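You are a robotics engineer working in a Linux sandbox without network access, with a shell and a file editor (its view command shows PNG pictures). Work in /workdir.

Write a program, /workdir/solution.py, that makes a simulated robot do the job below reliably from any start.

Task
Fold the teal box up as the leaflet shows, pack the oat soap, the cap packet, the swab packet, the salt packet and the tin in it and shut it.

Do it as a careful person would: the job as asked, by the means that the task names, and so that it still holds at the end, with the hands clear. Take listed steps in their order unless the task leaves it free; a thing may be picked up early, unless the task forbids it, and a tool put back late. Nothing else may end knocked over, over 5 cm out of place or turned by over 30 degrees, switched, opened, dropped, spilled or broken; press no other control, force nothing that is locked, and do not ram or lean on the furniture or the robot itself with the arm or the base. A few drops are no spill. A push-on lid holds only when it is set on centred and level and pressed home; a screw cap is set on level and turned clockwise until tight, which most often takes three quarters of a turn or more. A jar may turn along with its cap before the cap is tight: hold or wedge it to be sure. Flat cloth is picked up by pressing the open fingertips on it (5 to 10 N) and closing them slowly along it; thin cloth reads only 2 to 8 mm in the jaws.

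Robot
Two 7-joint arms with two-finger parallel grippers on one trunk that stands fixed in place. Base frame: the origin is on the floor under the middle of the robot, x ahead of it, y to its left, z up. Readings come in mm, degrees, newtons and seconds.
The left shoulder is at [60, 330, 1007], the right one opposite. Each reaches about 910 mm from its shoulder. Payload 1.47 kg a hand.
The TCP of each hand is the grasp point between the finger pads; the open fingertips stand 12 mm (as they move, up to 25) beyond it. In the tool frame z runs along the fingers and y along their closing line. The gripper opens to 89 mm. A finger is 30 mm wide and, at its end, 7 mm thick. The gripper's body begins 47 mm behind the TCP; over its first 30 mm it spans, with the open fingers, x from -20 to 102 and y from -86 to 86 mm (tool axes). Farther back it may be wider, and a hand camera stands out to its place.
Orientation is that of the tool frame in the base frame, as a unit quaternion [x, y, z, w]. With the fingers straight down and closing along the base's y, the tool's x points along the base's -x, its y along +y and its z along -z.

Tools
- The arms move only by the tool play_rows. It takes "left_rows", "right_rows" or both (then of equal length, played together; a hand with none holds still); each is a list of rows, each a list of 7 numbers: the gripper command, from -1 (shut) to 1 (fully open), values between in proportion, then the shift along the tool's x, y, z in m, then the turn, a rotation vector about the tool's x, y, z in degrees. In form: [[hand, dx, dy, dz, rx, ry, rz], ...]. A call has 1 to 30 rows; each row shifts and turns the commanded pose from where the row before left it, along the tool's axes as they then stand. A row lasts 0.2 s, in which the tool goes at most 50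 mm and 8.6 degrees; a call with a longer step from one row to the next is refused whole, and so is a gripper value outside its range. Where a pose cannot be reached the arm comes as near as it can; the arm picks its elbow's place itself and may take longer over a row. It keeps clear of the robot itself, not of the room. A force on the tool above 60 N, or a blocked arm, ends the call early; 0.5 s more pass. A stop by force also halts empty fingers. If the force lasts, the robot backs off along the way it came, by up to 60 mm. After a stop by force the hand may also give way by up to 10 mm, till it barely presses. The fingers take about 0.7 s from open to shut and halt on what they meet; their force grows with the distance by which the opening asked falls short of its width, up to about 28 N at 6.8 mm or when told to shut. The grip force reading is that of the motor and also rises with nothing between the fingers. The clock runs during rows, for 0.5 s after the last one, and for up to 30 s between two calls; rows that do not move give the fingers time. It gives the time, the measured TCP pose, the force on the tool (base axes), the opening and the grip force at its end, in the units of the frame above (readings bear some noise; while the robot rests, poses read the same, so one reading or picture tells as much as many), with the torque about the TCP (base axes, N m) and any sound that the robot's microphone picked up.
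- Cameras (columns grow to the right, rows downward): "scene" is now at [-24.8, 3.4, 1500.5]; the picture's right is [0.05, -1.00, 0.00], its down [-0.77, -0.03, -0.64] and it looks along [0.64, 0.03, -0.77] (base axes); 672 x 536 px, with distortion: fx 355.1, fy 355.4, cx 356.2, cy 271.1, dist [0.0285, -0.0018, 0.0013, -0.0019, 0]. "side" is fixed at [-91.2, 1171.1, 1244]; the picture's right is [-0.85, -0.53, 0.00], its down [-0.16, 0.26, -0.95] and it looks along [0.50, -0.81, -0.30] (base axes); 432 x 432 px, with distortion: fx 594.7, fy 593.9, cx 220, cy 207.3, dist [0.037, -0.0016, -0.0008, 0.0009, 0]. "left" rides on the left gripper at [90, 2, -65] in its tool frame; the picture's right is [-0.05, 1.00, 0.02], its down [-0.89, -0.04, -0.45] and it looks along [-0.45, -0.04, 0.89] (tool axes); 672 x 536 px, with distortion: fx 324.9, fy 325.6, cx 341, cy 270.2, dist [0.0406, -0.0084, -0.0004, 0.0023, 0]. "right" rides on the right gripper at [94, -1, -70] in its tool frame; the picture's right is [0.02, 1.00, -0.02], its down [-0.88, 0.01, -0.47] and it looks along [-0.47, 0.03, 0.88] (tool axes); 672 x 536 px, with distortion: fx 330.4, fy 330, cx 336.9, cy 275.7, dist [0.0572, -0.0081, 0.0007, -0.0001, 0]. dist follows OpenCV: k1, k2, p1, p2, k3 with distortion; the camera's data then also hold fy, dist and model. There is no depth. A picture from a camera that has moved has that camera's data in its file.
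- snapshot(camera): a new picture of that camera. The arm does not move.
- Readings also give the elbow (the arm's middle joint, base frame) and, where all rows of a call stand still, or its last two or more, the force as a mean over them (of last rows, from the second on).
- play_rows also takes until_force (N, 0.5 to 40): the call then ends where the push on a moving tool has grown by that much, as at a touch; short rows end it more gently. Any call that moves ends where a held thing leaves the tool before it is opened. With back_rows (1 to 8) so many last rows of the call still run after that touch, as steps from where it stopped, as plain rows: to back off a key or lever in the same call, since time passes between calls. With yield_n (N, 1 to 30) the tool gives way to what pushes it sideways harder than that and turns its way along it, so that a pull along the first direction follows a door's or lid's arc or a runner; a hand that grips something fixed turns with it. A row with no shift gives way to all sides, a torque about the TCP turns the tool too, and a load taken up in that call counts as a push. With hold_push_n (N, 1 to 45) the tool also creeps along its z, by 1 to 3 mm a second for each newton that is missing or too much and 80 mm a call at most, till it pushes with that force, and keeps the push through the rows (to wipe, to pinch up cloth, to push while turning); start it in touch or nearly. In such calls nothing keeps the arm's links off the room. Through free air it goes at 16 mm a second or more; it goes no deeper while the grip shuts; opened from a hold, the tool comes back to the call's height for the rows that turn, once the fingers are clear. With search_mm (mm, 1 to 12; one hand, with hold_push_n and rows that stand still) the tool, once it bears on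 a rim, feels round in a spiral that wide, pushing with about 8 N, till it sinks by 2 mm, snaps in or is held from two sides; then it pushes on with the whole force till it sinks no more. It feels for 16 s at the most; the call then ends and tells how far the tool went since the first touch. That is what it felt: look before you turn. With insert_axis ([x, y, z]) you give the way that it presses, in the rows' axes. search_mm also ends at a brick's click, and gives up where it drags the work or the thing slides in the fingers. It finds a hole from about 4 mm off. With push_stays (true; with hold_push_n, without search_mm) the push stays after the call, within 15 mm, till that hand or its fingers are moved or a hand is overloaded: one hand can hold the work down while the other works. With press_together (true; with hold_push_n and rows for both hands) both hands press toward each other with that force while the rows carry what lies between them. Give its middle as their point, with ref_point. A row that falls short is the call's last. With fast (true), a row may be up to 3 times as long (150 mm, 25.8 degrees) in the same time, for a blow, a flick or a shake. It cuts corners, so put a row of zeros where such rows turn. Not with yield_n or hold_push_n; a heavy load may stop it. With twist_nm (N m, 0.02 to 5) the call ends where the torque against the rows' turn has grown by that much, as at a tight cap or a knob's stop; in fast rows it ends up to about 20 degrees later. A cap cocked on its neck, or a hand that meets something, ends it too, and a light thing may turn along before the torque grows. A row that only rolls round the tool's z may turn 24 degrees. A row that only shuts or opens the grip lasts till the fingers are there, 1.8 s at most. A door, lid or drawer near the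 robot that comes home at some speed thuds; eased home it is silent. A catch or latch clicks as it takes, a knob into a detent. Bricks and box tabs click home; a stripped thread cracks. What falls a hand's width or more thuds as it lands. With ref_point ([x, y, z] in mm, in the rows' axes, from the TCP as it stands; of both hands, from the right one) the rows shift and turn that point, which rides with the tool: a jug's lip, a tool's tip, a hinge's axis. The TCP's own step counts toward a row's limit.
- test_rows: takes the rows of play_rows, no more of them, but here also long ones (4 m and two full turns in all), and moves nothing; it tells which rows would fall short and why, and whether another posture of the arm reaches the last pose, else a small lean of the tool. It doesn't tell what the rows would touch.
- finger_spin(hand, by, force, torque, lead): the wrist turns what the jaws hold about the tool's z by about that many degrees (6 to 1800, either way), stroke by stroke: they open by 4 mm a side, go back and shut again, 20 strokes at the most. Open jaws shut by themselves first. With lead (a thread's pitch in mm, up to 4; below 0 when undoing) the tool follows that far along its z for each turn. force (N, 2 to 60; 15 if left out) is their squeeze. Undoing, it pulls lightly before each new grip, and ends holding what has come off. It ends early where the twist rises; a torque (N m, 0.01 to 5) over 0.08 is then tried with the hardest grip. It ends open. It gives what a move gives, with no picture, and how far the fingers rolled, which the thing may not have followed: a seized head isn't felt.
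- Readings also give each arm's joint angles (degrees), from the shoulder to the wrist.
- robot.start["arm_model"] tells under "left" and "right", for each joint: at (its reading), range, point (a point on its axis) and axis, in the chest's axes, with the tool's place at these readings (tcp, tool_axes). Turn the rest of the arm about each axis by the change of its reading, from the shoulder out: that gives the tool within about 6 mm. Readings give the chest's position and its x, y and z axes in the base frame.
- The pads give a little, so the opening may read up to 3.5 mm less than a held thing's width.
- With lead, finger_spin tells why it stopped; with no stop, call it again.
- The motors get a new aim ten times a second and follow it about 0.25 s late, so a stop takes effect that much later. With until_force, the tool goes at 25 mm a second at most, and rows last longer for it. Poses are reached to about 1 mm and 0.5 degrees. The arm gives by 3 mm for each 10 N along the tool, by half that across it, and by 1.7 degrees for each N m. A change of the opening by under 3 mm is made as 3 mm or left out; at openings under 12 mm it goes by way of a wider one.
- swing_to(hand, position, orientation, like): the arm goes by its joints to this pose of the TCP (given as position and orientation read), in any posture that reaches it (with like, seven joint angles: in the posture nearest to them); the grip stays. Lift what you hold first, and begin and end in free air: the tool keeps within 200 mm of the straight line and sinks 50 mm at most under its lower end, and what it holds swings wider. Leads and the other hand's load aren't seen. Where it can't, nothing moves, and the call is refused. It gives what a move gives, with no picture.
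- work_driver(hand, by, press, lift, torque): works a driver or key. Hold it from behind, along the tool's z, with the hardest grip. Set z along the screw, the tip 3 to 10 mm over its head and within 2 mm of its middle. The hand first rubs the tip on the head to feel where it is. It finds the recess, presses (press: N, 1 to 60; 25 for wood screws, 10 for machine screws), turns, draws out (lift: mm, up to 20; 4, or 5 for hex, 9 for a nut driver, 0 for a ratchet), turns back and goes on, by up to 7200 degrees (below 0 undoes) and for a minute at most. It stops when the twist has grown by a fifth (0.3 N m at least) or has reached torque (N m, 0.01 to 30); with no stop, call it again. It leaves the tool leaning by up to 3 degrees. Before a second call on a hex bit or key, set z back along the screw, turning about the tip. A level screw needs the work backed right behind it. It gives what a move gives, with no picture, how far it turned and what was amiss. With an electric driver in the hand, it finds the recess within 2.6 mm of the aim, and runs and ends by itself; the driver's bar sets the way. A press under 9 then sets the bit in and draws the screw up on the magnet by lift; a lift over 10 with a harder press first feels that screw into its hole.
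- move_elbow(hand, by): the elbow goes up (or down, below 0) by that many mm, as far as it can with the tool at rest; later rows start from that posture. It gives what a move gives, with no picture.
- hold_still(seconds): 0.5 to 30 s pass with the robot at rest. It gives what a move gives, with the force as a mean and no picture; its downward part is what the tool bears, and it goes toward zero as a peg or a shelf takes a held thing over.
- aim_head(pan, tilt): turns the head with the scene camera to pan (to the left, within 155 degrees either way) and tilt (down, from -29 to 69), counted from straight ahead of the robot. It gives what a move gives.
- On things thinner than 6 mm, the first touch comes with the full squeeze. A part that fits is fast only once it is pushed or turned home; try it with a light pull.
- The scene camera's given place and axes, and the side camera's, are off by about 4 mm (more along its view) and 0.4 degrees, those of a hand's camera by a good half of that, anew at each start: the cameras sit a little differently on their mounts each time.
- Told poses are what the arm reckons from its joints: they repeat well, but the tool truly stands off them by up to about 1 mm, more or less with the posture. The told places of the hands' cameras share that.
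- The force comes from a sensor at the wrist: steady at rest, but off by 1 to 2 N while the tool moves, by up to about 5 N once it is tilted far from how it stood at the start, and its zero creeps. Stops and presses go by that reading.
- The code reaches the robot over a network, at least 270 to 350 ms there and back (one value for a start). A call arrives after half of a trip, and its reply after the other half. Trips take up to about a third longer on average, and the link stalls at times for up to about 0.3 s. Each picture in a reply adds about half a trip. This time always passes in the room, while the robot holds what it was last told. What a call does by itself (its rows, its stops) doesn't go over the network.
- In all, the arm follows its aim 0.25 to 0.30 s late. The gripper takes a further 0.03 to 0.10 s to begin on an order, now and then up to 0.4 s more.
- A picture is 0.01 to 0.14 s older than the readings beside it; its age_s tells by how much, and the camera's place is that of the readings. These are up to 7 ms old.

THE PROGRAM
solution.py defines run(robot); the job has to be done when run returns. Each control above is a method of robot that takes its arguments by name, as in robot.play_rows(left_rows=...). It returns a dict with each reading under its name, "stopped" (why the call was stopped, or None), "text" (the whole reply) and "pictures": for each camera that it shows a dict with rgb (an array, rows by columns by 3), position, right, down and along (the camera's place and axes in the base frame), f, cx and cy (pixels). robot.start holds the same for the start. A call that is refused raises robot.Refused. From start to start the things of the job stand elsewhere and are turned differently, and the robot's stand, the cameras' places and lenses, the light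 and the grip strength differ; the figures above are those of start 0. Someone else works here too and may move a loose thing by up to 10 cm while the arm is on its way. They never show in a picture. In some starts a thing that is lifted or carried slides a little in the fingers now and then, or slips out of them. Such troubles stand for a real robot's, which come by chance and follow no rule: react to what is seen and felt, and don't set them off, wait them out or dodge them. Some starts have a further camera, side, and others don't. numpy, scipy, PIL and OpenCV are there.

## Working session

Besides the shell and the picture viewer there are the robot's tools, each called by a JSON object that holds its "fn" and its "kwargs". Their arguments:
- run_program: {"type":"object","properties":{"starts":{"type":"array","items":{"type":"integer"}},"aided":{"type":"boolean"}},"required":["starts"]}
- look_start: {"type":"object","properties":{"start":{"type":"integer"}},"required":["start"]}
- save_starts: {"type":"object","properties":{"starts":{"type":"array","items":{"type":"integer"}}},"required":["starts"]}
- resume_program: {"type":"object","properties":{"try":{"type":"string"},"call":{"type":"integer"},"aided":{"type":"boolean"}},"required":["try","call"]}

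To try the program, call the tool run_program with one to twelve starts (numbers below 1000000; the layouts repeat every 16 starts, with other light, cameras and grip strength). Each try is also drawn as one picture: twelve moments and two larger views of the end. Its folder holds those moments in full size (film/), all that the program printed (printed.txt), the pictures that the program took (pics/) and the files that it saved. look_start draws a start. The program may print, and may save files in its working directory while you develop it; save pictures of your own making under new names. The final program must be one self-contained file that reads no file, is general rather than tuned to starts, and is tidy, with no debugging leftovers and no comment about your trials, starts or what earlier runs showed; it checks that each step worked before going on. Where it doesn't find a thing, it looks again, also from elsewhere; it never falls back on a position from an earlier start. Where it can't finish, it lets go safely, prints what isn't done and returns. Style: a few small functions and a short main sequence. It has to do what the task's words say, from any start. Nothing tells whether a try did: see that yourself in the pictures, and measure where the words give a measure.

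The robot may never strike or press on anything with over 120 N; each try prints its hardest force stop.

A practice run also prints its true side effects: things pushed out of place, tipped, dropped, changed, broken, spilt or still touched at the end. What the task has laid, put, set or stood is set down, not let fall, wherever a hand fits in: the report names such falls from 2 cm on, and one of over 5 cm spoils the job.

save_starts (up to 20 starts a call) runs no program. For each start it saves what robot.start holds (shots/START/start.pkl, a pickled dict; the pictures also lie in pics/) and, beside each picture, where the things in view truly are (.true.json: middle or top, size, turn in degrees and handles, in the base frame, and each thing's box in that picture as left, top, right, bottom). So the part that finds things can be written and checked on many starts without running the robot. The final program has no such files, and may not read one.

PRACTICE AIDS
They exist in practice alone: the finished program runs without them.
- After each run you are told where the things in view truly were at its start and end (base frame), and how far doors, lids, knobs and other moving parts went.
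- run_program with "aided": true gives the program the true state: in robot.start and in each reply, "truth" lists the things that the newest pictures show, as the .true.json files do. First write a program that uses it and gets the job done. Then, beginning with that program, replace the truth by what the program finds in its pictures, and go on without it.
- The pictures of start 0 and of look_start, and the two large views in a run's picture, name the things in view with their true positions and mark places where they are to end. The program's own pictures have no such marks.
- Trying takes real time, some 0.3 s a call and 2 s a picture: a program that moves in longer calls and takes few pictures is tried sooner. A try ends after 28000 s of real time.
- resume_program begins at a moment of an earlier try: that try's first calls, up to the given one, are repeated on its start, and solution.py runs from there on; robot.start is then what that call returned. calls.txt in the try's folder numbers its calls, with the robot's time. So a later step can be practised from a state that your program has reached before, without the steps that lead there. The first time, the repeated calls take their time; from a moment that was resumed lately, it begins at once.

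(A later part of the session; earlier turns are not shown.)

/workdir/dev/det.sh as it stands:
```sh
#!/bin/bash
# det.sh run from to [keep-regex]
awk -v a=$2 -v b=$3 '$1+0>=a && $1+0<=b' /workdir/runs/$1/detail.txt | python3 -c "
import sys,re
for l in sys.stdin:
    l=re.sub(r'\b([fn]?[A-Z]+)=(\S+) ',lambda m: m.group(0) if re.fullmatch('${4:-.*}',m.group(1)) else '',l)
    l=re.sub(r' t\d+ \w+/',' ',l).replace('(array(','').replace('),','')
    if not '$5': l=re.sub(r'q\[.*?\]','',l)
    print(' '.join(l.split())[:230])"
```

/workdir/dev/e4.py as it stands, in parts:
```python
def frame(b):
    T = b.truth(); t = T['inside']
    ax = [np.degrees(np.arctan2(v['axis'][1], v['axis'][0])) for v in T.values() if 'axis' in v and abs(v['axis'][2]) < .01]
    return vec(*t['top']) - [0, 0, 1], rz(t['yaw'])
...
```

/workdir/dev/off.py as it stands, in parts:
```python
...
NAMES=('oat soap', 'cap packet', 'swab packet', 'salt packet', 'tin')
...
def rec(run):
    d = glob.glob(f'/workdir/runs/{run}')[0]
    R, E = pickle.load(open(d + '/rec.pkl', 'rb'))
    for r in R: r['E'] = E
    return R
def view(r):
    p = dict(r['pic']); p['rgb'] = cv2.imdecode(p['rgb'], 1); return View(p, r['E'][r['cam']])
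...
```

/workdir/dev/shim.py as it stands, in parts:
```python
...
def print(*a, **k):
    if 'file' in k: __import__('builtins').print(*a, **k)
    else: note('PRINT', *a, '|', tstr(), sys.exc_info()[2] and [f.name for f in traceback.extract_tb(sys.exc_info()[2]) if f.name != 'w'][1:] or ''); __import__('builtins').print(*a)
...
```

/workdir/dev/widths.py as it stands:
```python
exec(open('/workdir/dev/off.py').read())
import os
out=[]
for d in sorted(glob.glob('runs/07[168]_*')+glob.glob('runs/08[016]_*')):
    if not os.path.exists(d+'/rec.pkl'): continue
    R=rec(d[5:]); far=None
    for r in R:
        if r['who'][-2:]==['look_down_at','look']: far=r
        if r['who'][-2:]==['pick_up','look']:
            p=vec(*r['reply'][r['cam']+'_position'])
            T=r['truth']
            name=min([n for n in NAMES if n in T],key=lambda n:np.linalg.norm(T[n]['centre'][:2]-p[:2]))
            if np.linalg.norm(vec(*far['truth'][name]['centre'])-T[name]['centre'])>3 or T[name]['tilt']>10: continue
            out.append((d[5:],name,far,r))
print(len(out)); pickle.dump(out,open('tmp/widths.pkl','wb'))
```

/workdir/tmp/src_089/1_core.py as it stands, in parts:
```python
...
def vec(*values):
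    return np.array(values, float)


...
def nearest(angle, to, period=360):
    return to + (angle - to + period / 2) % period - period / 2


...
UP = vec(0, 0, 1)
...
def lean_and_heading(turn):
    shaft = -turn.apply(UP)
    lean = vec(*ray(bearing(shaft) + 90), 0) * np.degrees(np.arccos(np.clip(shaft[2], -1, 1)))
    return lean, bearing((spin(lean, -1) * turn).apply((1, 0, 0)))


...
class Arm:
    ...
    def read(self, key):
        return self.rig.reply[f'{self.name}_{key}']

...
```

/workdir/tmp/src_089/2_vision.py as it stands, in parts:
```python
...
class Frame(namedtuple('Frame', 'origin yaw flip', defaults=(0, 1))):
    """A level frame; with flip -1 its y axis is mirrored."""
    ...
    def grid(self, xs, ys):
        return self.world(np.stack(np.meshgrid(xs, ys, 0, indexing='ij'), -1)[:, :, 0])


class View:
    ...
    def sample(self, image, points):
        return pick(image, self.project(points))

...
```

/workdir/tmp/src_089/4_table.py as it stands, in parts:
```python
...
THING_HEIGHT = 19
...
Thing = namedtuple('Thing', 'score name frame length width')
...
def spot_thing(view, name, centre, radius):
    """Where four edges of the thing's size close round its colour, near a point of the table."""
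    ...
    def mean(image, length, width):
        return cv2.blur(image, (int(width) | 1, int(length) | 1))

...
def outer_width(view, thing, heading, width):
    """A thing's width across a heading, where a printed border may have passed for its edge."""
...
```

```bash
cd /workdir; cat dev/off.py; cat > tmp/a.py <<'E'
exec(open('/workdir/dev/off.py').read())
R=rec('089_start404')
for r in R:
    if r['n'] in range(50,95): print(r['n'],r['who'],r['cam'])
print([ (n,R[5]['truth'][n]['size'],R[5]['truth'][n]['tilt']) for n in NAMES])
E
python3 tmp/a.py; dev/det.sh 089_start404 54 60 'zz'; dev/det.sh 089_start404 87 92 'zz'
```

```text
import glob, pickle, time, json, sys
for f in sorted(glob.glob('/workdir/src/*.py')): exec(compile(open(f).read(), f, 'exec'))
np.set_printoptions(suppress=True, precision=1, linewidth=200)
NAMES=('oat soap', 'cap packet', 'swab packet', 'salt packet', 'tin')
def survey(n):
    D = pickle.load(open(f'/workdir/data/s{n}.pkl', 'rb'))
    M = {c: np.zeros(7) for c in ('left', 'right', 'scene')}
    for d in D: d['view'] = View(d['pic'], M[d['cam']])
    return D, M, D[0]['truth']
def true_frame(T):
    ax=[]; 
    for k,t in T.items():
        if 'axis' in t: ax.append(nearest(bearing(t['axis']),T['teal box']['yaw'],90))
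    P={'lid':(0,223.5),'lid flap':(0,329.9),'back wall':(0,113),'front wall':(0,-115.3),'wall top':(0,-144.7),'inner wall':(0,-173.3),'left side':(-110,-1.1),'right side':(110,-1.1)}
    A=np.array([P[k] for k in P if 'teal box '+k in T]); B=np.array([T['teal box '+k]['centre'][:2] for k in P if 'teal box '+k in T])
    a=(A-A.mean(0))@[1,1j]; b=(B-B.mean(0))@[1,1j]; yaw=np.degrees(np.angle((b*a.conj()).sum()))
    o=B.mean(0)-spin(UP,yaw).apply([*A.mean(0),0])[:2]
    z=(T['teal box']['centre'][2]+sum(T['teal box']['foot_top_z']))/3
    return Frame(vec(*o,z),nearest(yaw,0,180),1 if abs(yaw)<90 else -1)

def calibrated(n):
    D,M,T=survey(n); C=pickle.load(open('/workdir/data/cal.pkl','rb'))
    for k in M: M[k][:]=C[n][1][k]
    return D,T,Frame(*C[n][0])

def rec(run):
    d = glob.glob(f'/workdir/runs/{run}')[0]
    R, E = pickle.load(open(d + '/rec.pkl', 'rb'))
    for r in R: r['E'] = E
    return R
def view(r):
    p = dict(r['pic']); p['rgb'] = cv2.imdecode(p['rgb'], 1); return View(p, r['E'][r['cam']])
def sheet(ims, cols, sc=.5, labels=None):
    ims = [cv2.resize(np.ascontiguousarray(i[..., ::-1]), None, fx=sc, fy=sc, interpolation=cv2.INTER_AREA) for i in ims]
    for i, l in zip(ims, labels or []): cv2.putText(i, str(l), (4, 14), 0, .45, (0, 0, 255), 1)
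    ims += [ims[0] * 0] * (-len(ims) % cols)
    cv2.imwrite('/workdir/tmp/a.png', np.vstack([np.hstack(ims[i:i + cols]) for i in range(0, len(ims), cols)]))
def draw(r, frame=None, angles=None):
    v = view(r); im = np.ascontiguousarray(v.picture['rgb']).copy()
    fr = frame or Frame(*r['box'][0])
    for f in box_faces(angles or r['box'][1]): cv2.polylines(im, [np.int32(np.clip(v.project(fr.world(f)), -3000, 3000))], True, (255, 0, 0), 1)
    return im
def show(run, ns, cols=3, sc=.6):
    R = [r for r in rec(run) if r['n'] in ns]
    sheet([draw(r) for r in R], cols, sc, [f"{r['n']} {r['cam']}" for r in R])
def tang(r, name):
    T = r['truth']; far, near = ('right', 'left') if abs(T['teal box']['yaw']) < 90 else ('left', 'right')
    t = T.get('teal box ' + name.replace('far', far).replace('near', near).replace('wing', 'lid wing').replace('flap', 'lid flap'))
    return t['now'] if t else np.nan
class FakeRig: arms = (0, 1)
def fake_box(r):
    b = Box(FakeRig, None, Frame(*r['box'][0])); b.angles.update(r['box'][1])
    if r.get('site'): s = r['site']; b.site = Site(Frame(*s[0]), s[1], Frame(*s[2]), Frame(*s[3]), s[4])
    return b
def terr(r, fr):
    t = r['truth']['teal box']; return np.r_[fr.local(vec(*t['centre']) + vec(*1.2 * ray(t['yaw'] + 90), 0))[:2], nearest(t['yaw'] - fr.yaw, 0, 180)]
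53 ['look_down_at', 'look'] left
55 ['pick_up', 'look'] left
63 ['search', 'look'] scene
68 ['locate', 'look'] scene
69 ['locate', 'look'] left
70 ['locate', 'look'] right
71 ['locate', 'look'] scene
72 ['locate', 'look'] left
73 ['locate', 'look'] right
78 ['locate', 'look'] scene
79 ['locate', 'look'] left
80 ['locate', 'look'] right
86 ['look_down_at', 'look'] left
88 ['pick_up', 'look'] left
[('oat soap', [60.0, 40.0, 20.0], 0), ('cap packet', [50.0, 50.0, 18.0], 0), ('swab packet', [71.0, 32.0, 18.0], 0), ('salt packet', [53.0, 38.0, 21.0], 0), ('tin', [48.0, 48.0, 20.0], 0)]
54 pick_up L [ 40.1 396.4 63.6] F[0.7 0.2 0. ] g54 [ 0. , 0.5, -0.9] -0.1, 0)
56 feel_to L [ 40.1 396.7 3.1] F[-0.1 -0.1 -0.1] g54 [ 0. , 0.5, -0.9] -0.1, 0)
57 pick_up L [ 40.4 396.6 3.6] F[-0.1 -0.1 0. ] g30 [ 0. , 0.5, -0.9] -0.1, 0)
58 set_down L [ 40.5 396.6 3.9] F[-0.1 0. -0.1] g39 [ 0. , 0.5, -0.9] -0.1, 0)
59 set_down L [ 40.3 396.6 63.9] F[ 0.1 0.1 -0.1] g39 [ 0. , 0.5, -0.9] -0.1, 0)
60 rise L [ 40.1 396.7 260. ] F[ 0. 0. -0.9] g39 [ 0. , 0.5, -0.9] -0.1, 0)
87 pick_up L [ 39. 394.6 63.3] F[ 0.1 -0. -0.1] g54 [ 0.3, -0.2, -0.9] 0.4, 0)
89 feel_to L [ 38.6 394.5 3.5] F[-0.2 0.1 -0.1] g54 [ 0.3, -0.2, -0.9] 0.4, 0)
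90 pick_up L [ 38.5 394.7 3.6] F[-0.1 0.1 -0.1] g28 [ 0.3, -0.2, -0.9] 0.4, 0)
91 pick_up L [ 38.6 394.6 3.7] F[-0. -0.1 0. ] g26 [ 0.3, -0.2, -0.9] 0.4, 0)
92 carry L [ 38.7 395.3 33.5] F[-0.1 0. -0.5] g26 [ 0.3, -0.2, -0.9] 0.4, 0)
```

```bash
cd /workdir; cat > tmp/a.py <<'E'
exec(open('/workdir/dev/off.py').read())
R={r['n']:r for r in rec('089_start404')}
for a,b in ((53,55),(86,88)):
    c=vec(*R[a]['truth']['swab packet']['centre']); c[2]=738.1
    t=spot_thing(view(R[a]),'swab packet',c,170)
    ag=spot_thing(view(R[b]),'swab packet',t.frame.origin,70)
    h=lean_and_heading(Rot.from_quat(R[b]['reply']['left_orientation']))[1]
    print(t.width,ag.width,outer_width(view(R[b]),ag,h,t.width), R[b]['truth']['swab packet'])
E
python3 tmp/a.py; grep -h ' grip ' runs/08[5-9]_*/log.txt | sed 's/^\[[^]]*\] //' | sort | awk '{print}' ; ls dev; cat dev/grip*.py 2>/dev/null | head -60
```

```text
31.756 31.756 34.006 {'name': 'swab packet', 'centre': [567.0, 217.0, 746.0], 'size': [71.0, 32.0, 18.0], 'yaw': 88.0, 'tilt': 0, 'foot_top_z': [737.0, 755.0], 'n': 55}
31.756 30.6 31.756 {'name': 'swab packet', 'centre': [569.0, 218.0, 746.0], 'size': [71.0, 32.0, 18.0], 'yaw': 90.0, 'tilt': 0, 'foot_top_z': [737.0, 755.0], 'n': 88}
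grip cap packet est 46.7 asked 43.2 gap 45.5 N 9.4 ('s', 6.8)
grip cap packet est 46.7 asked 43.2 gap 45.5 N 9.7 ('s', 6.8)
grip cap packet est 46.7 asked 46.0 gap 48.1 N 8.0 ('s', 4.0)
grip cap packet est 46.7 asked 46.0 gap 48.4 N 6.0 ('s', 4.0)
grip cap packet est 46.7 asked 46.0 gap 48.6 N 4.5 ('s', 4.0)
grip cap packet est 46.7 asked 46.0 gap 48.6 N 5.2 ('s', 4.0)
grip cap packet est 50.1 asked 46.6 gap 48.4 N 4.1 ('s', 3.4)
grip cap packet est 50.1 asked 46.6 gap 48.9 N 4.3 ('s', 3.4)
grip cap packet est 50.1 asked 46.6 gap 48.9 N 4.5 ('s', 3.4)
grip cap packet est 50.1 asked 46.6 gap 48.9 N 7.3 ('s', 3.4)
grip cap packet est 50.1 asked 46.6 gap 49.0 N 6.8 ('s', 3.4)
grip cap packet est 50.1 asked 46.6 gap 49.1 N 5.3 ('s', 3.4)
grip cap packet est 50.1 asked 46.6 gap 49.1 N 6.0 ('s', 3.4)
grip cap packet est 50.1 asked 46.6 gap 49.1 N 6.2 ('s', 3.4)
grip cap packet est 50.1 asked 46.6 gap 49.2 N 5.3 ('s', 3.4)
grip cap packet est 50.1 asked 46.6 gap 49.2 N 5.4 ('s', 3.4)
grip cap packet est 50.1 asked 46.6 gap 49.3 N 4.1 ('s', 3.4)
grip cap packet est 50.1 asked 46.6 gap 49.3 N 4.6 ('s', 3.4)
grip cap packet est 50.1 asked 46.6 gap 49.3 N 6.4 ('s', 3.4)
grip cap packet est 50.1 asked 46.6 gap 49.5 N 5.5 ('s', 3.4)
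grip cap packet est 50.1 asked 46.6 gap 49.6 N 6.0 ('s', 3.4)
grip cap packet est 50.1 asked 46.6 gap 49.6 N 6.9 ('s', 3.4)
grip cap packet est 50.1 asked 46.6 gap 49.6 N 7.7 ('s', 3.4)
grip cap packet est 50.1 asked 46.6 gap 50.0 N 7.3 ('s', 3.4)
grip cap packet est 50.1 asked 46.6 gap 50.0 N 7.6 ('s', 3.4)
grip cap packet est 50.1 asked 46.6 gap 50.0 N 8.2 ('s', 3.4)
grip cap packet est 50.1 asked 46.6 gap 50.0 N 8.3 ('s', 3.4)
grip cap packet est 50.1 asked 48.6 gap 49.7 N 2.6 ('s', 1.4)
grip cap packet est 50.1 asked 48.6 gap 49.9 N 3.2 ('s', 1.4)
grip oat soap est 58.8 asked 55.3 gap 57.6 N 4.4 ('s', 2.7)
grip oat soap est 58.8 asked 55.3 gap 59.1 N 7.8 ('s', 3.7)
grip oat soap est 58.8 asked 55.3 gap 59.1 N 8.2 ('s', 4.7)
grip oat soap est 58.8 asked 55.3 gap 59.5 N 7.8 ('s', 4.7)
grip oat soap est 61.0 asked 57.5 gap 59.2 N 3.3 ('s', 2.5)
grip oat soap est 61.0 asked 57.5 gap 59.2 N 3.5 ('s', 2.5)
grip oat soap est 61.0 asked 57.5 gap 59.3 N 2.7 ('s', 1.5)
grip oat soap est 61.0 asked 57.5 gap 60.0 N 8.2 ('s', 4.5)
grip oat soap est 61.0 asked 57.5 gap 60.0 N 9.7 ('s', 4.5)
grip oat soap est 61.0 asked 57.5 gap 60.8 N 14.0 ('s', 5.5)
grip oat soap est 61.0 asked 57.5 gap 60.8 N 14.2 ('s', 5.5)
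grip oat soap est 61.0 asked 57.5 gap 61.1 N 12.2 ('s', 5.5)
grip oat soap est 61.0 asked 59.2 gap 61.6 N 7.6 ('s', 3.8)
grip oat soap est 61.0 asked 62.5 gap 64.0 N 4.1 ('s', 3.5)
grip oat soap est 63.1 asked 59.6 gap 61.5 N 7.9 ('s', 5.4)
grip oat soap est 63.1 asked 59.6 gap 62.2 N 5.2 ('s', 3.4)
grip oat soap est 63.1 asked 59.6 gap 62.2 N 6.1 ('s', 3.4)
grip oat soap est 63.1 asked 59.6 gap 62.5 N 5.9 ('s', 3.4)
grip oat soap est 63.1 asked 59.6 gap 63.2 N 8.2 ('s', 3.4)
grip oat soap est 63.1 asked 59.6 gap 63.2 N 8.6 ('s', 3.4)
grip oat soap est 63.1 asked 59.6 gap 64.5 N 10.4 ('s', 5.4)
grip oat soap est 63.1 asked 59.6 gap 64.7 N 10.9 ('s', 5.4)
grip oat soap est 63.1 asked 61.9 gap 66.0 N 7.9 ('s', 4.1)
grip oat soap est 65.3 asked 61.8 gap 64.5 N 6.9 ('s', 4.2)
grip oat soap est 65.3 asked 61.8 gap 64.5 N 7.2 ('s', 4.2)
grip oat soap est 65.3 asked 61.8 gap 66.0 N 10.3 ('s', 4.2)
grip oat soap est 67.4 asked 63.9 gap 64.7 N 2.1 ('s', 2.1)
grip salt packet est 50.4 asked 48.9 gap 52.1 N 5.8 ('s', 4.1)
grip salt packet est 50.4 asked 49.2 gap 51.2 N 5.8 ('s', 4.9)
grip salt packet est 50.4 asked 49.6 gap 52.5 N 3.8 ('s', 3.4)
grip salt packet est 50.4 asked 49.9 gap 51.9 N 5.4 ('s', 3.1)
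grip salt packet est 52.3 asked 48.8 gap 51.2 N 8.8 ('s', 5.2)
grip salt packet est 52.3 asked 48.8 gap 51.9 N 6.7 ('s', 4.2)
grip salt packet est 52.3 asked 48.8 gap 53.2 N 12.9 ('s', 5.2)
grip salt packet est 52.3 asked 51.1 gap 53.3 N 5.4 ('s', 2.9)
grip salt packet est 52.3 asked 51.1 gap 53.3 N 5.7 ('s', 2.9)
grip salt packet est 54.2 asked 50.7 gap 53.7 N 7.3 ('s', 3.3)
grip salt packet est 54.2 asked 53.5 gap 56.3 N 8.1 ('s', 3.5)
grip salt packet est 54.2 asked 54.2 gap 55.6 N 2.3 ('s', 1.8)
grip salt packet est 56.1 asked 52.6 gap 54.7 N 6.0 ('s', 3.4)
grip salt packet est 56.1 asked 52.6 gap 55.3 N 6.1 ('s', 3.4)
grip salt packet est 56.1 asked 52.6 gap 55.6 N 5.8 ('s', 3.4)
grip salt packet est 56.1 asked 52.6 gap 56.3 N 10.2 ('s', 4.4)
grip salt packet est 56.1 asked 52.6 gap 56.3 N 9.6 ('s', 4.4)
grip salt packet est 56.1 asked 52.6 gap 56.4 N 11.2 ('s', 4.4)
grip salt packet est 56.1 asked 52.6 gap 56.4 N 11.9 ('s', 4.4)
grip salt packet est 56.1 asked 55.4 gap 58.8 N 9.3 ('s', 3.6)
grip salt packet est 56.1 asked 55.6 gap 58.4 N 5.9 ('s', 3.4)
grip salt packet est 56.1 asked 55.6 gap 58.8 N 8.2 ('s', 3.4)
grip salt packet est 56.1 asked 56.1 gap 58.5 N 7.2 ('s', 2.9)
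grip salt packet est 56.1 asked 56.1 gap 58.5 N 7.4 ('s', 2.9)
grip salt packet est 58.0 asked 54.5 gap 58.1 N 12.6 ('s', 5.5)
grip salt packet est 58.0 asked 56.3 gap 58.5 N 6.9 ('s', 3.7)
grip swab packet est 31.8 asked 25.2 gap 26.2 N 2.3 ('s', 6.8)
grip swab packet est 31.8 asked 25.2 gap 26.2 N 2.6 ('s', 6.8)
grip swab packet est 31.8 asked 28.0 gap 29.3 N 4.5 ('s', 4.0)
grip swab packet est 31.8 asked 28.3 gap 29.3 N 3.2 ('s', 3.7)
grip swab packet est 31.8 asked 28.3 gap 31.2 N 6.2 ('s', 3.7)
grip swab packet est 31.8 asked 28.3 gap 31.2 N 6.3 ('s', 3.7)
grip swab packet est 31.8 asked 28.3 gap 31.2 N 7.8 ('s', 2.7)
grip swab packet est 31.8 asked 28.3 gap 31.6 N 7.8 ('s', 3.7)
grip swab packet est 31.8 asked 28.3 gap 31.6 N 8.1 ('s', 3.7)
grip swab packet est 32.9 asked 28.6 gap 30.9 N 7.5 ('s', 4.4)
grip swab packet est 32.9 asked 29.4 gap 31.2 N 4.7 ('s', 2.6)
grip swab packet est 32.9 asked 29.4 gap 32.0 N 5.8 ('s', 2.6)
grip swab packet est 32.9 asked 29.4 gap 32.5 N 8.2 ('s', 3.6)
grip swab packet est 32.9 asked 29.4 gap 32.8 N 9.2 ('s', 3.6)
grip swab packet est 35.2 asked 31.7 gap 33.3 N 4.9 ('s', 4.3)
grip swab packet est 35.2 asked 31.7 gap 33.6 N 3.9 ('s', 2.3)
grip swab packet est 35.2 asked 31.7 gap 33.6 N 5.4 ('s', 2.3)
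grip swab packet est 35.2 asked 31.7 gap 34.3 N 7.6 ('s', 3.3)
grip swab packet est 35.2 asked 31.7 gap 34.3 N 8.6 ('s', 3.3)
grip swab packet est 35.2 asked 31.7 gap 34.8 N 7.5 ('s', 3.3)
grip swab packet est 36.4 asked 32.9 gap 34.8 N 4.5 ('s', 3.1)
grip swab packet est 36.4 asked 32.9 gap 35.1 N 5.1 ('s', 3.1)
grip swab packet est 36.4 asked 32.9 gap 35.1 N 5.6 ('s', 3.1)
grip swab packet est 36.4 asked 32.9 gap 35.6 N 6.1 ('s', 3.1)
grip swab packet est 36.4 asked 32.9 gap 36.1 N 6.0 ('s', 3.1)
grip swab packet est 73.6 asked 70.1 gap 71.7 N 3.9 ('s', 2.9)
grip swab packet est 73.6 asked 70.1 gap 72.0 N 5.8 ('s', 2.9)
grip tin est 40.5 asked 37.0 gap 40.6 N 15.6 ('s', 4.0)
grip tin est 40.5 asked 37.0 gap 40.6 N 17.5 ('s', 4.0)
grip tin est 40.5 asked 37.0 gap 40.6 N 17.7 ('s', 4.0)
grip tin est 40.5 asked 37.0 gap 40.8 N 17.9 ('s', 4.0)
grip tin est 40.5 asked 37.0 gap 40.8 N 18.4 ('s', 4.0)
grip tin est 40.5 asked 37.9 gap 40.8 N 16.8 ('s', 3.1)
grip tin est 40.5 asked 37.9 gap 40.8 N 17.7 ('s', 3.1)
grip tin est 40.5 asked 37.9 gap 41.2 N 17.6 ('s', 4.1)
grip tin est 40.5 asked 38.8 gap 41.2 N 17.4 ('s', 3.2)
grip tin est 40.5 asked 38.8 gap 41.3 N 3.1 ('s', 3.2)
grip tin est 40.5 asked 38.8 gap 41.3 N 3.5 ('s', 3.2)
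grip tin est 42.0 asked 38.5 gap 43.1 N 19.7 ('s', 5.5)
grip tin est 42.0 asked 38.5 gap 43.1 N 20.2 ('s', 5.5)
grip tin est 42.0 asked 40.5 gap 43.9 N 17.9 ('s', 3.5)
grip tin est 42.0 asked 40.5 gap 43.9 N 18.1 ('s', 3.5)
grip tin est 42.0 asked 40.5 gap 44.0 N 18.1 ('s', 3.5)
grip tin est 42.0 asked 40.7 gap 43.7 N 18.0 ('s', 3.3)
grip tin est 42.0 asked 40.8 gap 43.9 N 18.0 ('s', 3.2)
grip tin est 42.0 asked 41.0 gap 43.9 N 17.7 ('s', 3.0)
grip tin est 42.0 asked 41.8 gap 44.8 N 17.8 ('s', 3.2)
grip tin est 43.6 asked 42.6 gap 46.0 N 18.1 ('s', 4.4)
grip tin est 43.6 asked 42.8 gap 46.0 N 18.1 ('s', 4.2)
grip tin est 43.6 asked 42.8 gap 47.2 N 20.0 ('s', 5.2)
grip tin est 43.6 asked 44.1 gap 46.9 N 17.9 ('s', 2.9)
grip tin est 45.1 asked 43.8 gap 47.3 N 17.6 ('s', 4.2)
grip tin est 45.1 asked 44.3 gap 47.1 N 17.8 ('s', 3.7)
grip tin est 45.1 asked 44.6 gap 46.7 N 17.2 ('s', 3.4)
grip tin est 45.1 asked 44.6 gap 47.1 N 17.9 ('s', 3.4)
back053.py
close055.py
close056.py
crease_pinned.py
det.sh
e1.py
e2.py
e3.py
e4.py
e5.py
e6.py
e7.py
e8.py
e9.py
ed.py
falsepos.py
grip_exp.py
hic.sh
last.sh
latch042.py
lib0.py
lib1.py
lint.py
margins.py
meas.py
mont.py
off.py
res.py
roll_iwfirst.py
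sh.sh
shim.py
simcarry.py
spots.py
survey.py
vis.py
w2.py
widths.py
x1.py
x2.py

def run(robot):
    G['spy'] = robot = Spy(robot)
    try:
        rig = Rig(robot); box = survey(rig)
        for name in 'cap packet', 'swab packet', 'salt packet', 'tin':
          try:
            for _ in range(3):
                arm, thing, others = find_thing(box, name)
                g = choose_grasp(arm, thing, obstacles(box, others)); pose = g.pose
                shaft = -pose.turn.apply(UP)
                arm.follow(*[pose._replace(point=pose.point + shaft * rise / shaft[2], pace=FAST) for rise in (280, 150, 60)])
                again = spot_thing(arm.rig.look(arm.name), thing.name, thing.frame.origin, 70)
                if np.linalg.norm((thing.frame.origin - T[name]['centre'])[:2]) < 8: break
                rig.withdraw()
            arm.feel_to(pose)
            true = min(T[name]['size'][:2], key=lambda s: abs(s - g.width))
            out = []
            for s in np.arange(-.2, 3.3, .25):
                for gap in true - s + 6.1, true - s + 3.05, true - s:
                    with suppress(Trouble): arm.follow(arm.moved(gap=gap))
                out.append(f"{s:.1f}:{arm.read('finger_gap') - true:+.1f}/{arm.read('grasp_force'):.1f}" + ('CRACK' if 'crack' in rig.reply['text'] else '') + ('STOP' if rig.reply['stopped'] else ''))
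            note('GRIP', name, true, ' '.join(out))
            arm.follow(arm.moved(gap=min(89, true + 9)), dwell=.6)
            arm.follow(arm.moved(60 * UP)); arm.rise(CLEAR_HEIGHT)
          except Trouble as e:
            note('GRIP', name, e); arm.follow(arm.moved(gap=89), dwell=.6); rig.withdraw()
    except Exception: note(traceback.format_exc()[-700:], tstr())
    finish()
```

```bash
cd /workdir; cat dev/w2.py; sed -i "s/runs\/08\[016\]_\*/runs\/08[0169]_*/" dev/widths.py; python3 dev/widths.py; nproc
```

```text
exec(open('/workdir/dev/off.py').read())
from multiprocessing import Pool
cv2.setNumThreads(1)
D=pickle.load(open('tmp/widths.pkl','rb'))
def job(i):
    run,name,far,near=D[i]; t=near['truth'][name]
    c=vec(*t['centre'][:2],far['site'][0][0][2])
    a=spot_thing(view(far),name,c+(3.3,-2.6,0),70); b=spot_thing(view(near),name,a.frame.origin,70)
    return run,name,t['size'],tuple(a.frame),a.score,a.length,a.width,b.score,b.length,b.width
O=Pool(2).map(job,range(len(D))); pickle.dump(O,open('tmp/w2.pkl','wb'))
for n in NAMES:
    o=[x for x in O if x[1]==n]
    for lab,i in('far',5),('near',8):
        e=vec(*[(x[i]-max(x[2][:2]),x[i+1]-min(x[2][:2])) for x in o])
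        print(n,len(o),lab,'L',np.percentile(e[:,0],(0,5,25,50,75,95,100)),'W',np.percentile(e[:,1],(0,5,25,50,75,95,100)))
490
2
```

```bash
cd /workdir; cat > dev/w3.py <<'E'
exec(open('/workdir/dev/off.py').read())
from multiprocessing import Pool
cv2.setNumThreads(1)
D=pickle.load(open('tmp/widths.pkl','rb'))
def job(i):
    run,name,far,near=D[i]; t=near['truth'][name]
    c=vec(*t['centre'][:2],far['site'][0][0][2])
    a=spot_thing(view(far),name,c+(3.3,-2.6,0),60); b=spot_thing(view(near),name,a.frame.origin,60)
    h=lean_and_heading(Rot.from_quat(near['reply'][near['cam']+'_orientation']))[1]
    return run,name,t['size'],(a.score,tuple(a.frame),a.length,a.width),(b.score,tuple(b.frame),b.length,b.width),h
O=Pool(2).map(job,range(len(D))); pickle.dump(O,open('tmp/w3.pkl','wb'))
E
time python3 dev/w3.py
```

```text
real	1m46.638s
user	3m26.314s
sys	0m3.792s
```

```bash
cd /workdir; cat > dev/w4.py <<'E'
exec(open('/workdir/dev/off.py').read())
D=pickle.load(open('tmp/widths.pkl','rb')); O=pickle.load(open('tmp/w3.pkl','rb'))
def raw(v, thing, heading, width):
    top = Frame(thing.frame.origin + THING_HEIGHT * UP, heading)
    reaches, outer = width / 2 + np.arange(-4, 4, .25), 0
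    for side in 1, -1:
        profile = v.sample(v.rgb, top.grid(range(-12, 13), side * reaches)).mean(0)
        change = np.linalg.norm(np.gradient(np.log(profile + 20), axis=0), axis=1)
        outer += reaches[change >= .35 * change.max()].max()
    return outer
rows=[]
for (run,name,far,near),(_,_,size,a,b,h) in zip(D,O):
    A=Thing(a[0],name,Frame(*a[1]),a[2],a[3]); B=Thing(b[0],name,Frame(*b[1]),b[2],b[3])
    ends=abs(nearest(h-A.frame.yaw,0,180))>45 and A.length>A.width
    w=A.length if ends else A.width; true=max(size[:2]) if ends else min(size[:2])
    v=view(near)
    rows.append((run,name,ends,true,size[2],w,B.length if ends else B.width,raw(v,B,h,w),outer_width(v,B,h,w), raw(view(far),A,h,w)))
pickle.dump(rows,open('tmp/w4.pkl','wb'))
for n in NAMES:
  for ends in 0,1:
    r=np.array([x[3:] for x in rows if x[1]==n and x[2]==ends])
    if len(r):
        print(n,ends,len(r))
        for lab,i in ('far',2),('near',3),('raw',4),('used',5),('farraw',6): print('   ',lab,np.percentile(r[:,i]-r[:,0],(0,2,5,10,25,50,75,90,95,98,100)))
E
python3 dev/w4.py
```

```text
oat soap 0 2
    far [2.6 2.6 2.6 2.6 2.6 2.6 2.6 2.6 2.6 2.6 2.6]
    near [1.2 1.2 1.2 1.2 1.2 1.2 1.2 1.2 1.2 1.2 1.2]
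    raw [2.4 2.4 2.4 2.4 2.4 2.4 2.4 2.4 2.4 2.4 2.4]
    used [2.6 2.6 2.6 2.6 2.6 2.6 2.6 2.6 2.6 2.6 2.6]
    farraw [7.4 7.4 7.4 7.4 7.4 7.5 7.6 7.6 7.6 7.6 7.6]
oat soap 1 95
    far [-5.  -4.2 -3.3 -2.  -1.2  0.1  0.8  1.1  2.   3.3  4.4]
    near [-7.2 -5.2 -4.4 -4.2 -4.  -2.9 -1.5 -1.  -0.2 -0.2  0.3]
    raw [-4.2 -3.5 -2.8 -2.4 -1.7 -0.5  0.5  1.1  1.3  1.8  4.1]
    used [-4.2 -2.3 -2.  -1.9 -0.7  0.3  1.   1.4  2.4  4.   4.4]
    farraw [-1.3  0.4  1.1  1.8  2.4  3.5  5.2  6.5  8.2  9.1 10.8]
cap packet 0 105
    far [-3.3 -3.3 -3.3 -3.3  0.1  0.1  0.1  0.1  0.1  0.1  0.1]
    near [-5.  -5.  -5.  -4.3 -3.3 -3.3 -1.6 -1.6  0.1  0.1  0.1]
    raw [-6.  -3.6 -3.1 -1.8 -0.9 -0.6 -0.1  0.8  1.1  1.8  2.1]
    used [-0.5 -0.5 -0.5 -0.5  0.1  0.1  0.1  0.1  0.1  0.5  0.5]
    farraw [-1.5  0.7  1.5  1.8  2.4  2.9  4.6  5.4  5.8  5.9  7.1]
swab packet 0 88
    far [-0.8 -0.8 -0.2 -0.2 -0.2  0.1  0.4  0.8  0.9  1.1  1.2]
    near [-3.1 -2.2 -1.9 -1.4 -1.1 -0.8 -0.1  0.1  0.9  0.9  0.9]
    raw [-5.  -1.6 -0.6 -0.2  0.3  0.6  0.8  1.4  1.8  2.1  2.8]
    used [-0.8 -0.8 -0.2 -0.2 -0.1  0.1  0.4  0.9  1.1  1.9  2.8]
    farraw [1.  1.2 2.1 2.5 2.8 3.4 3.9 5.1 5.7 5.8 6.5]
swab packet 1 4
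    far [0.6 0.6 0.6 0.6 0.6 0.6 0.6 0.6 0.6 0.6 0.6]
    near [-2. -2. -2. -2. -2. -2. -2. -2. -2. -2. -2.]
    raw [-1.2 -1.2 -1.1 -1.  -0.8 -0.6 -0.2  0.3  0.4  0.5  0.6]
    used [0.6 0.6 0.6 0.6 0.6 0.6 0.6 0.6 0.6 0.6 0.6]
    farraw [2.3 2.3 2.4 2.4 2.5 3.1 3.7 3.9 4.  4.  4.1]
salt packet 0 1
    far [-1. -1. -1. -1. -1. -1. -1. -1. -1. -1. -1.]
    near [-1. -1. -1. -1. -1. -1. -1. -1. -1. -1. -1.]
    raw [-0.5 -0.5 -0.5 -0.5 -0.5 -0.5 -0.5 -0.5 -0.5 -0.5 -0.5]
    used [-0.2 -0.2 -0.2 -0.2 -0.2 -0.2 -0.2 -0.2 -0.2 -0.2 -0.2]
    farraw [2.5 2.5 2.5 2.5 2.5 2.5 2.5 2.5 2.5 2.5 2.5]
salt packet 1 96
    far [-5.8 -5.7 -4.7 -3.8 -2.8 -1.8 -1.  -0.7 -0.7  0.1  0.2]
    near [-5.7 -5.7 -4.7 -3.8 -2.8 -1.8 -0.9 -0.7 -0.7  0.3  1. ]
    raw [-2.5 -2.3 -1.8 -1.2 -0.6 -0.1  0.3  0.7  0.9  1.6  1.8]
    used [-2.9 -2.1 -2.  -1.7 -0.9 -0.6  0.2  0.6  0.8  1.5  1.8]
    farraw [0.3 0.5 0.8 1.  2.  2.8 3.5 3.9 4.6 5.7 5.9]
tin 0 99
    far [-6.  -5.  -4.5 -3.5 -3.  -2.5 -1.7 -0.5 -0.5 -0.5 -0.5]
    near [-6.5 -6.  -6.  -5.6 -4.4 -3.  -0.5  0.7  1.1  1.2  3.1]
    raw [-2.2 -1.8 -1.5 -1.5 -0.7 -0.2  0.5  1.   2.1  4.5  4.5]
    used [-3.  -3.  -2.  -1.6 -0.7  0.   0.4  1.   2.1  4.5  4.5]
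    farraw [1.2 1.5 1.8 2.3 2.8 3.8 4.5 5.  5.2 5.3 5.5]
```

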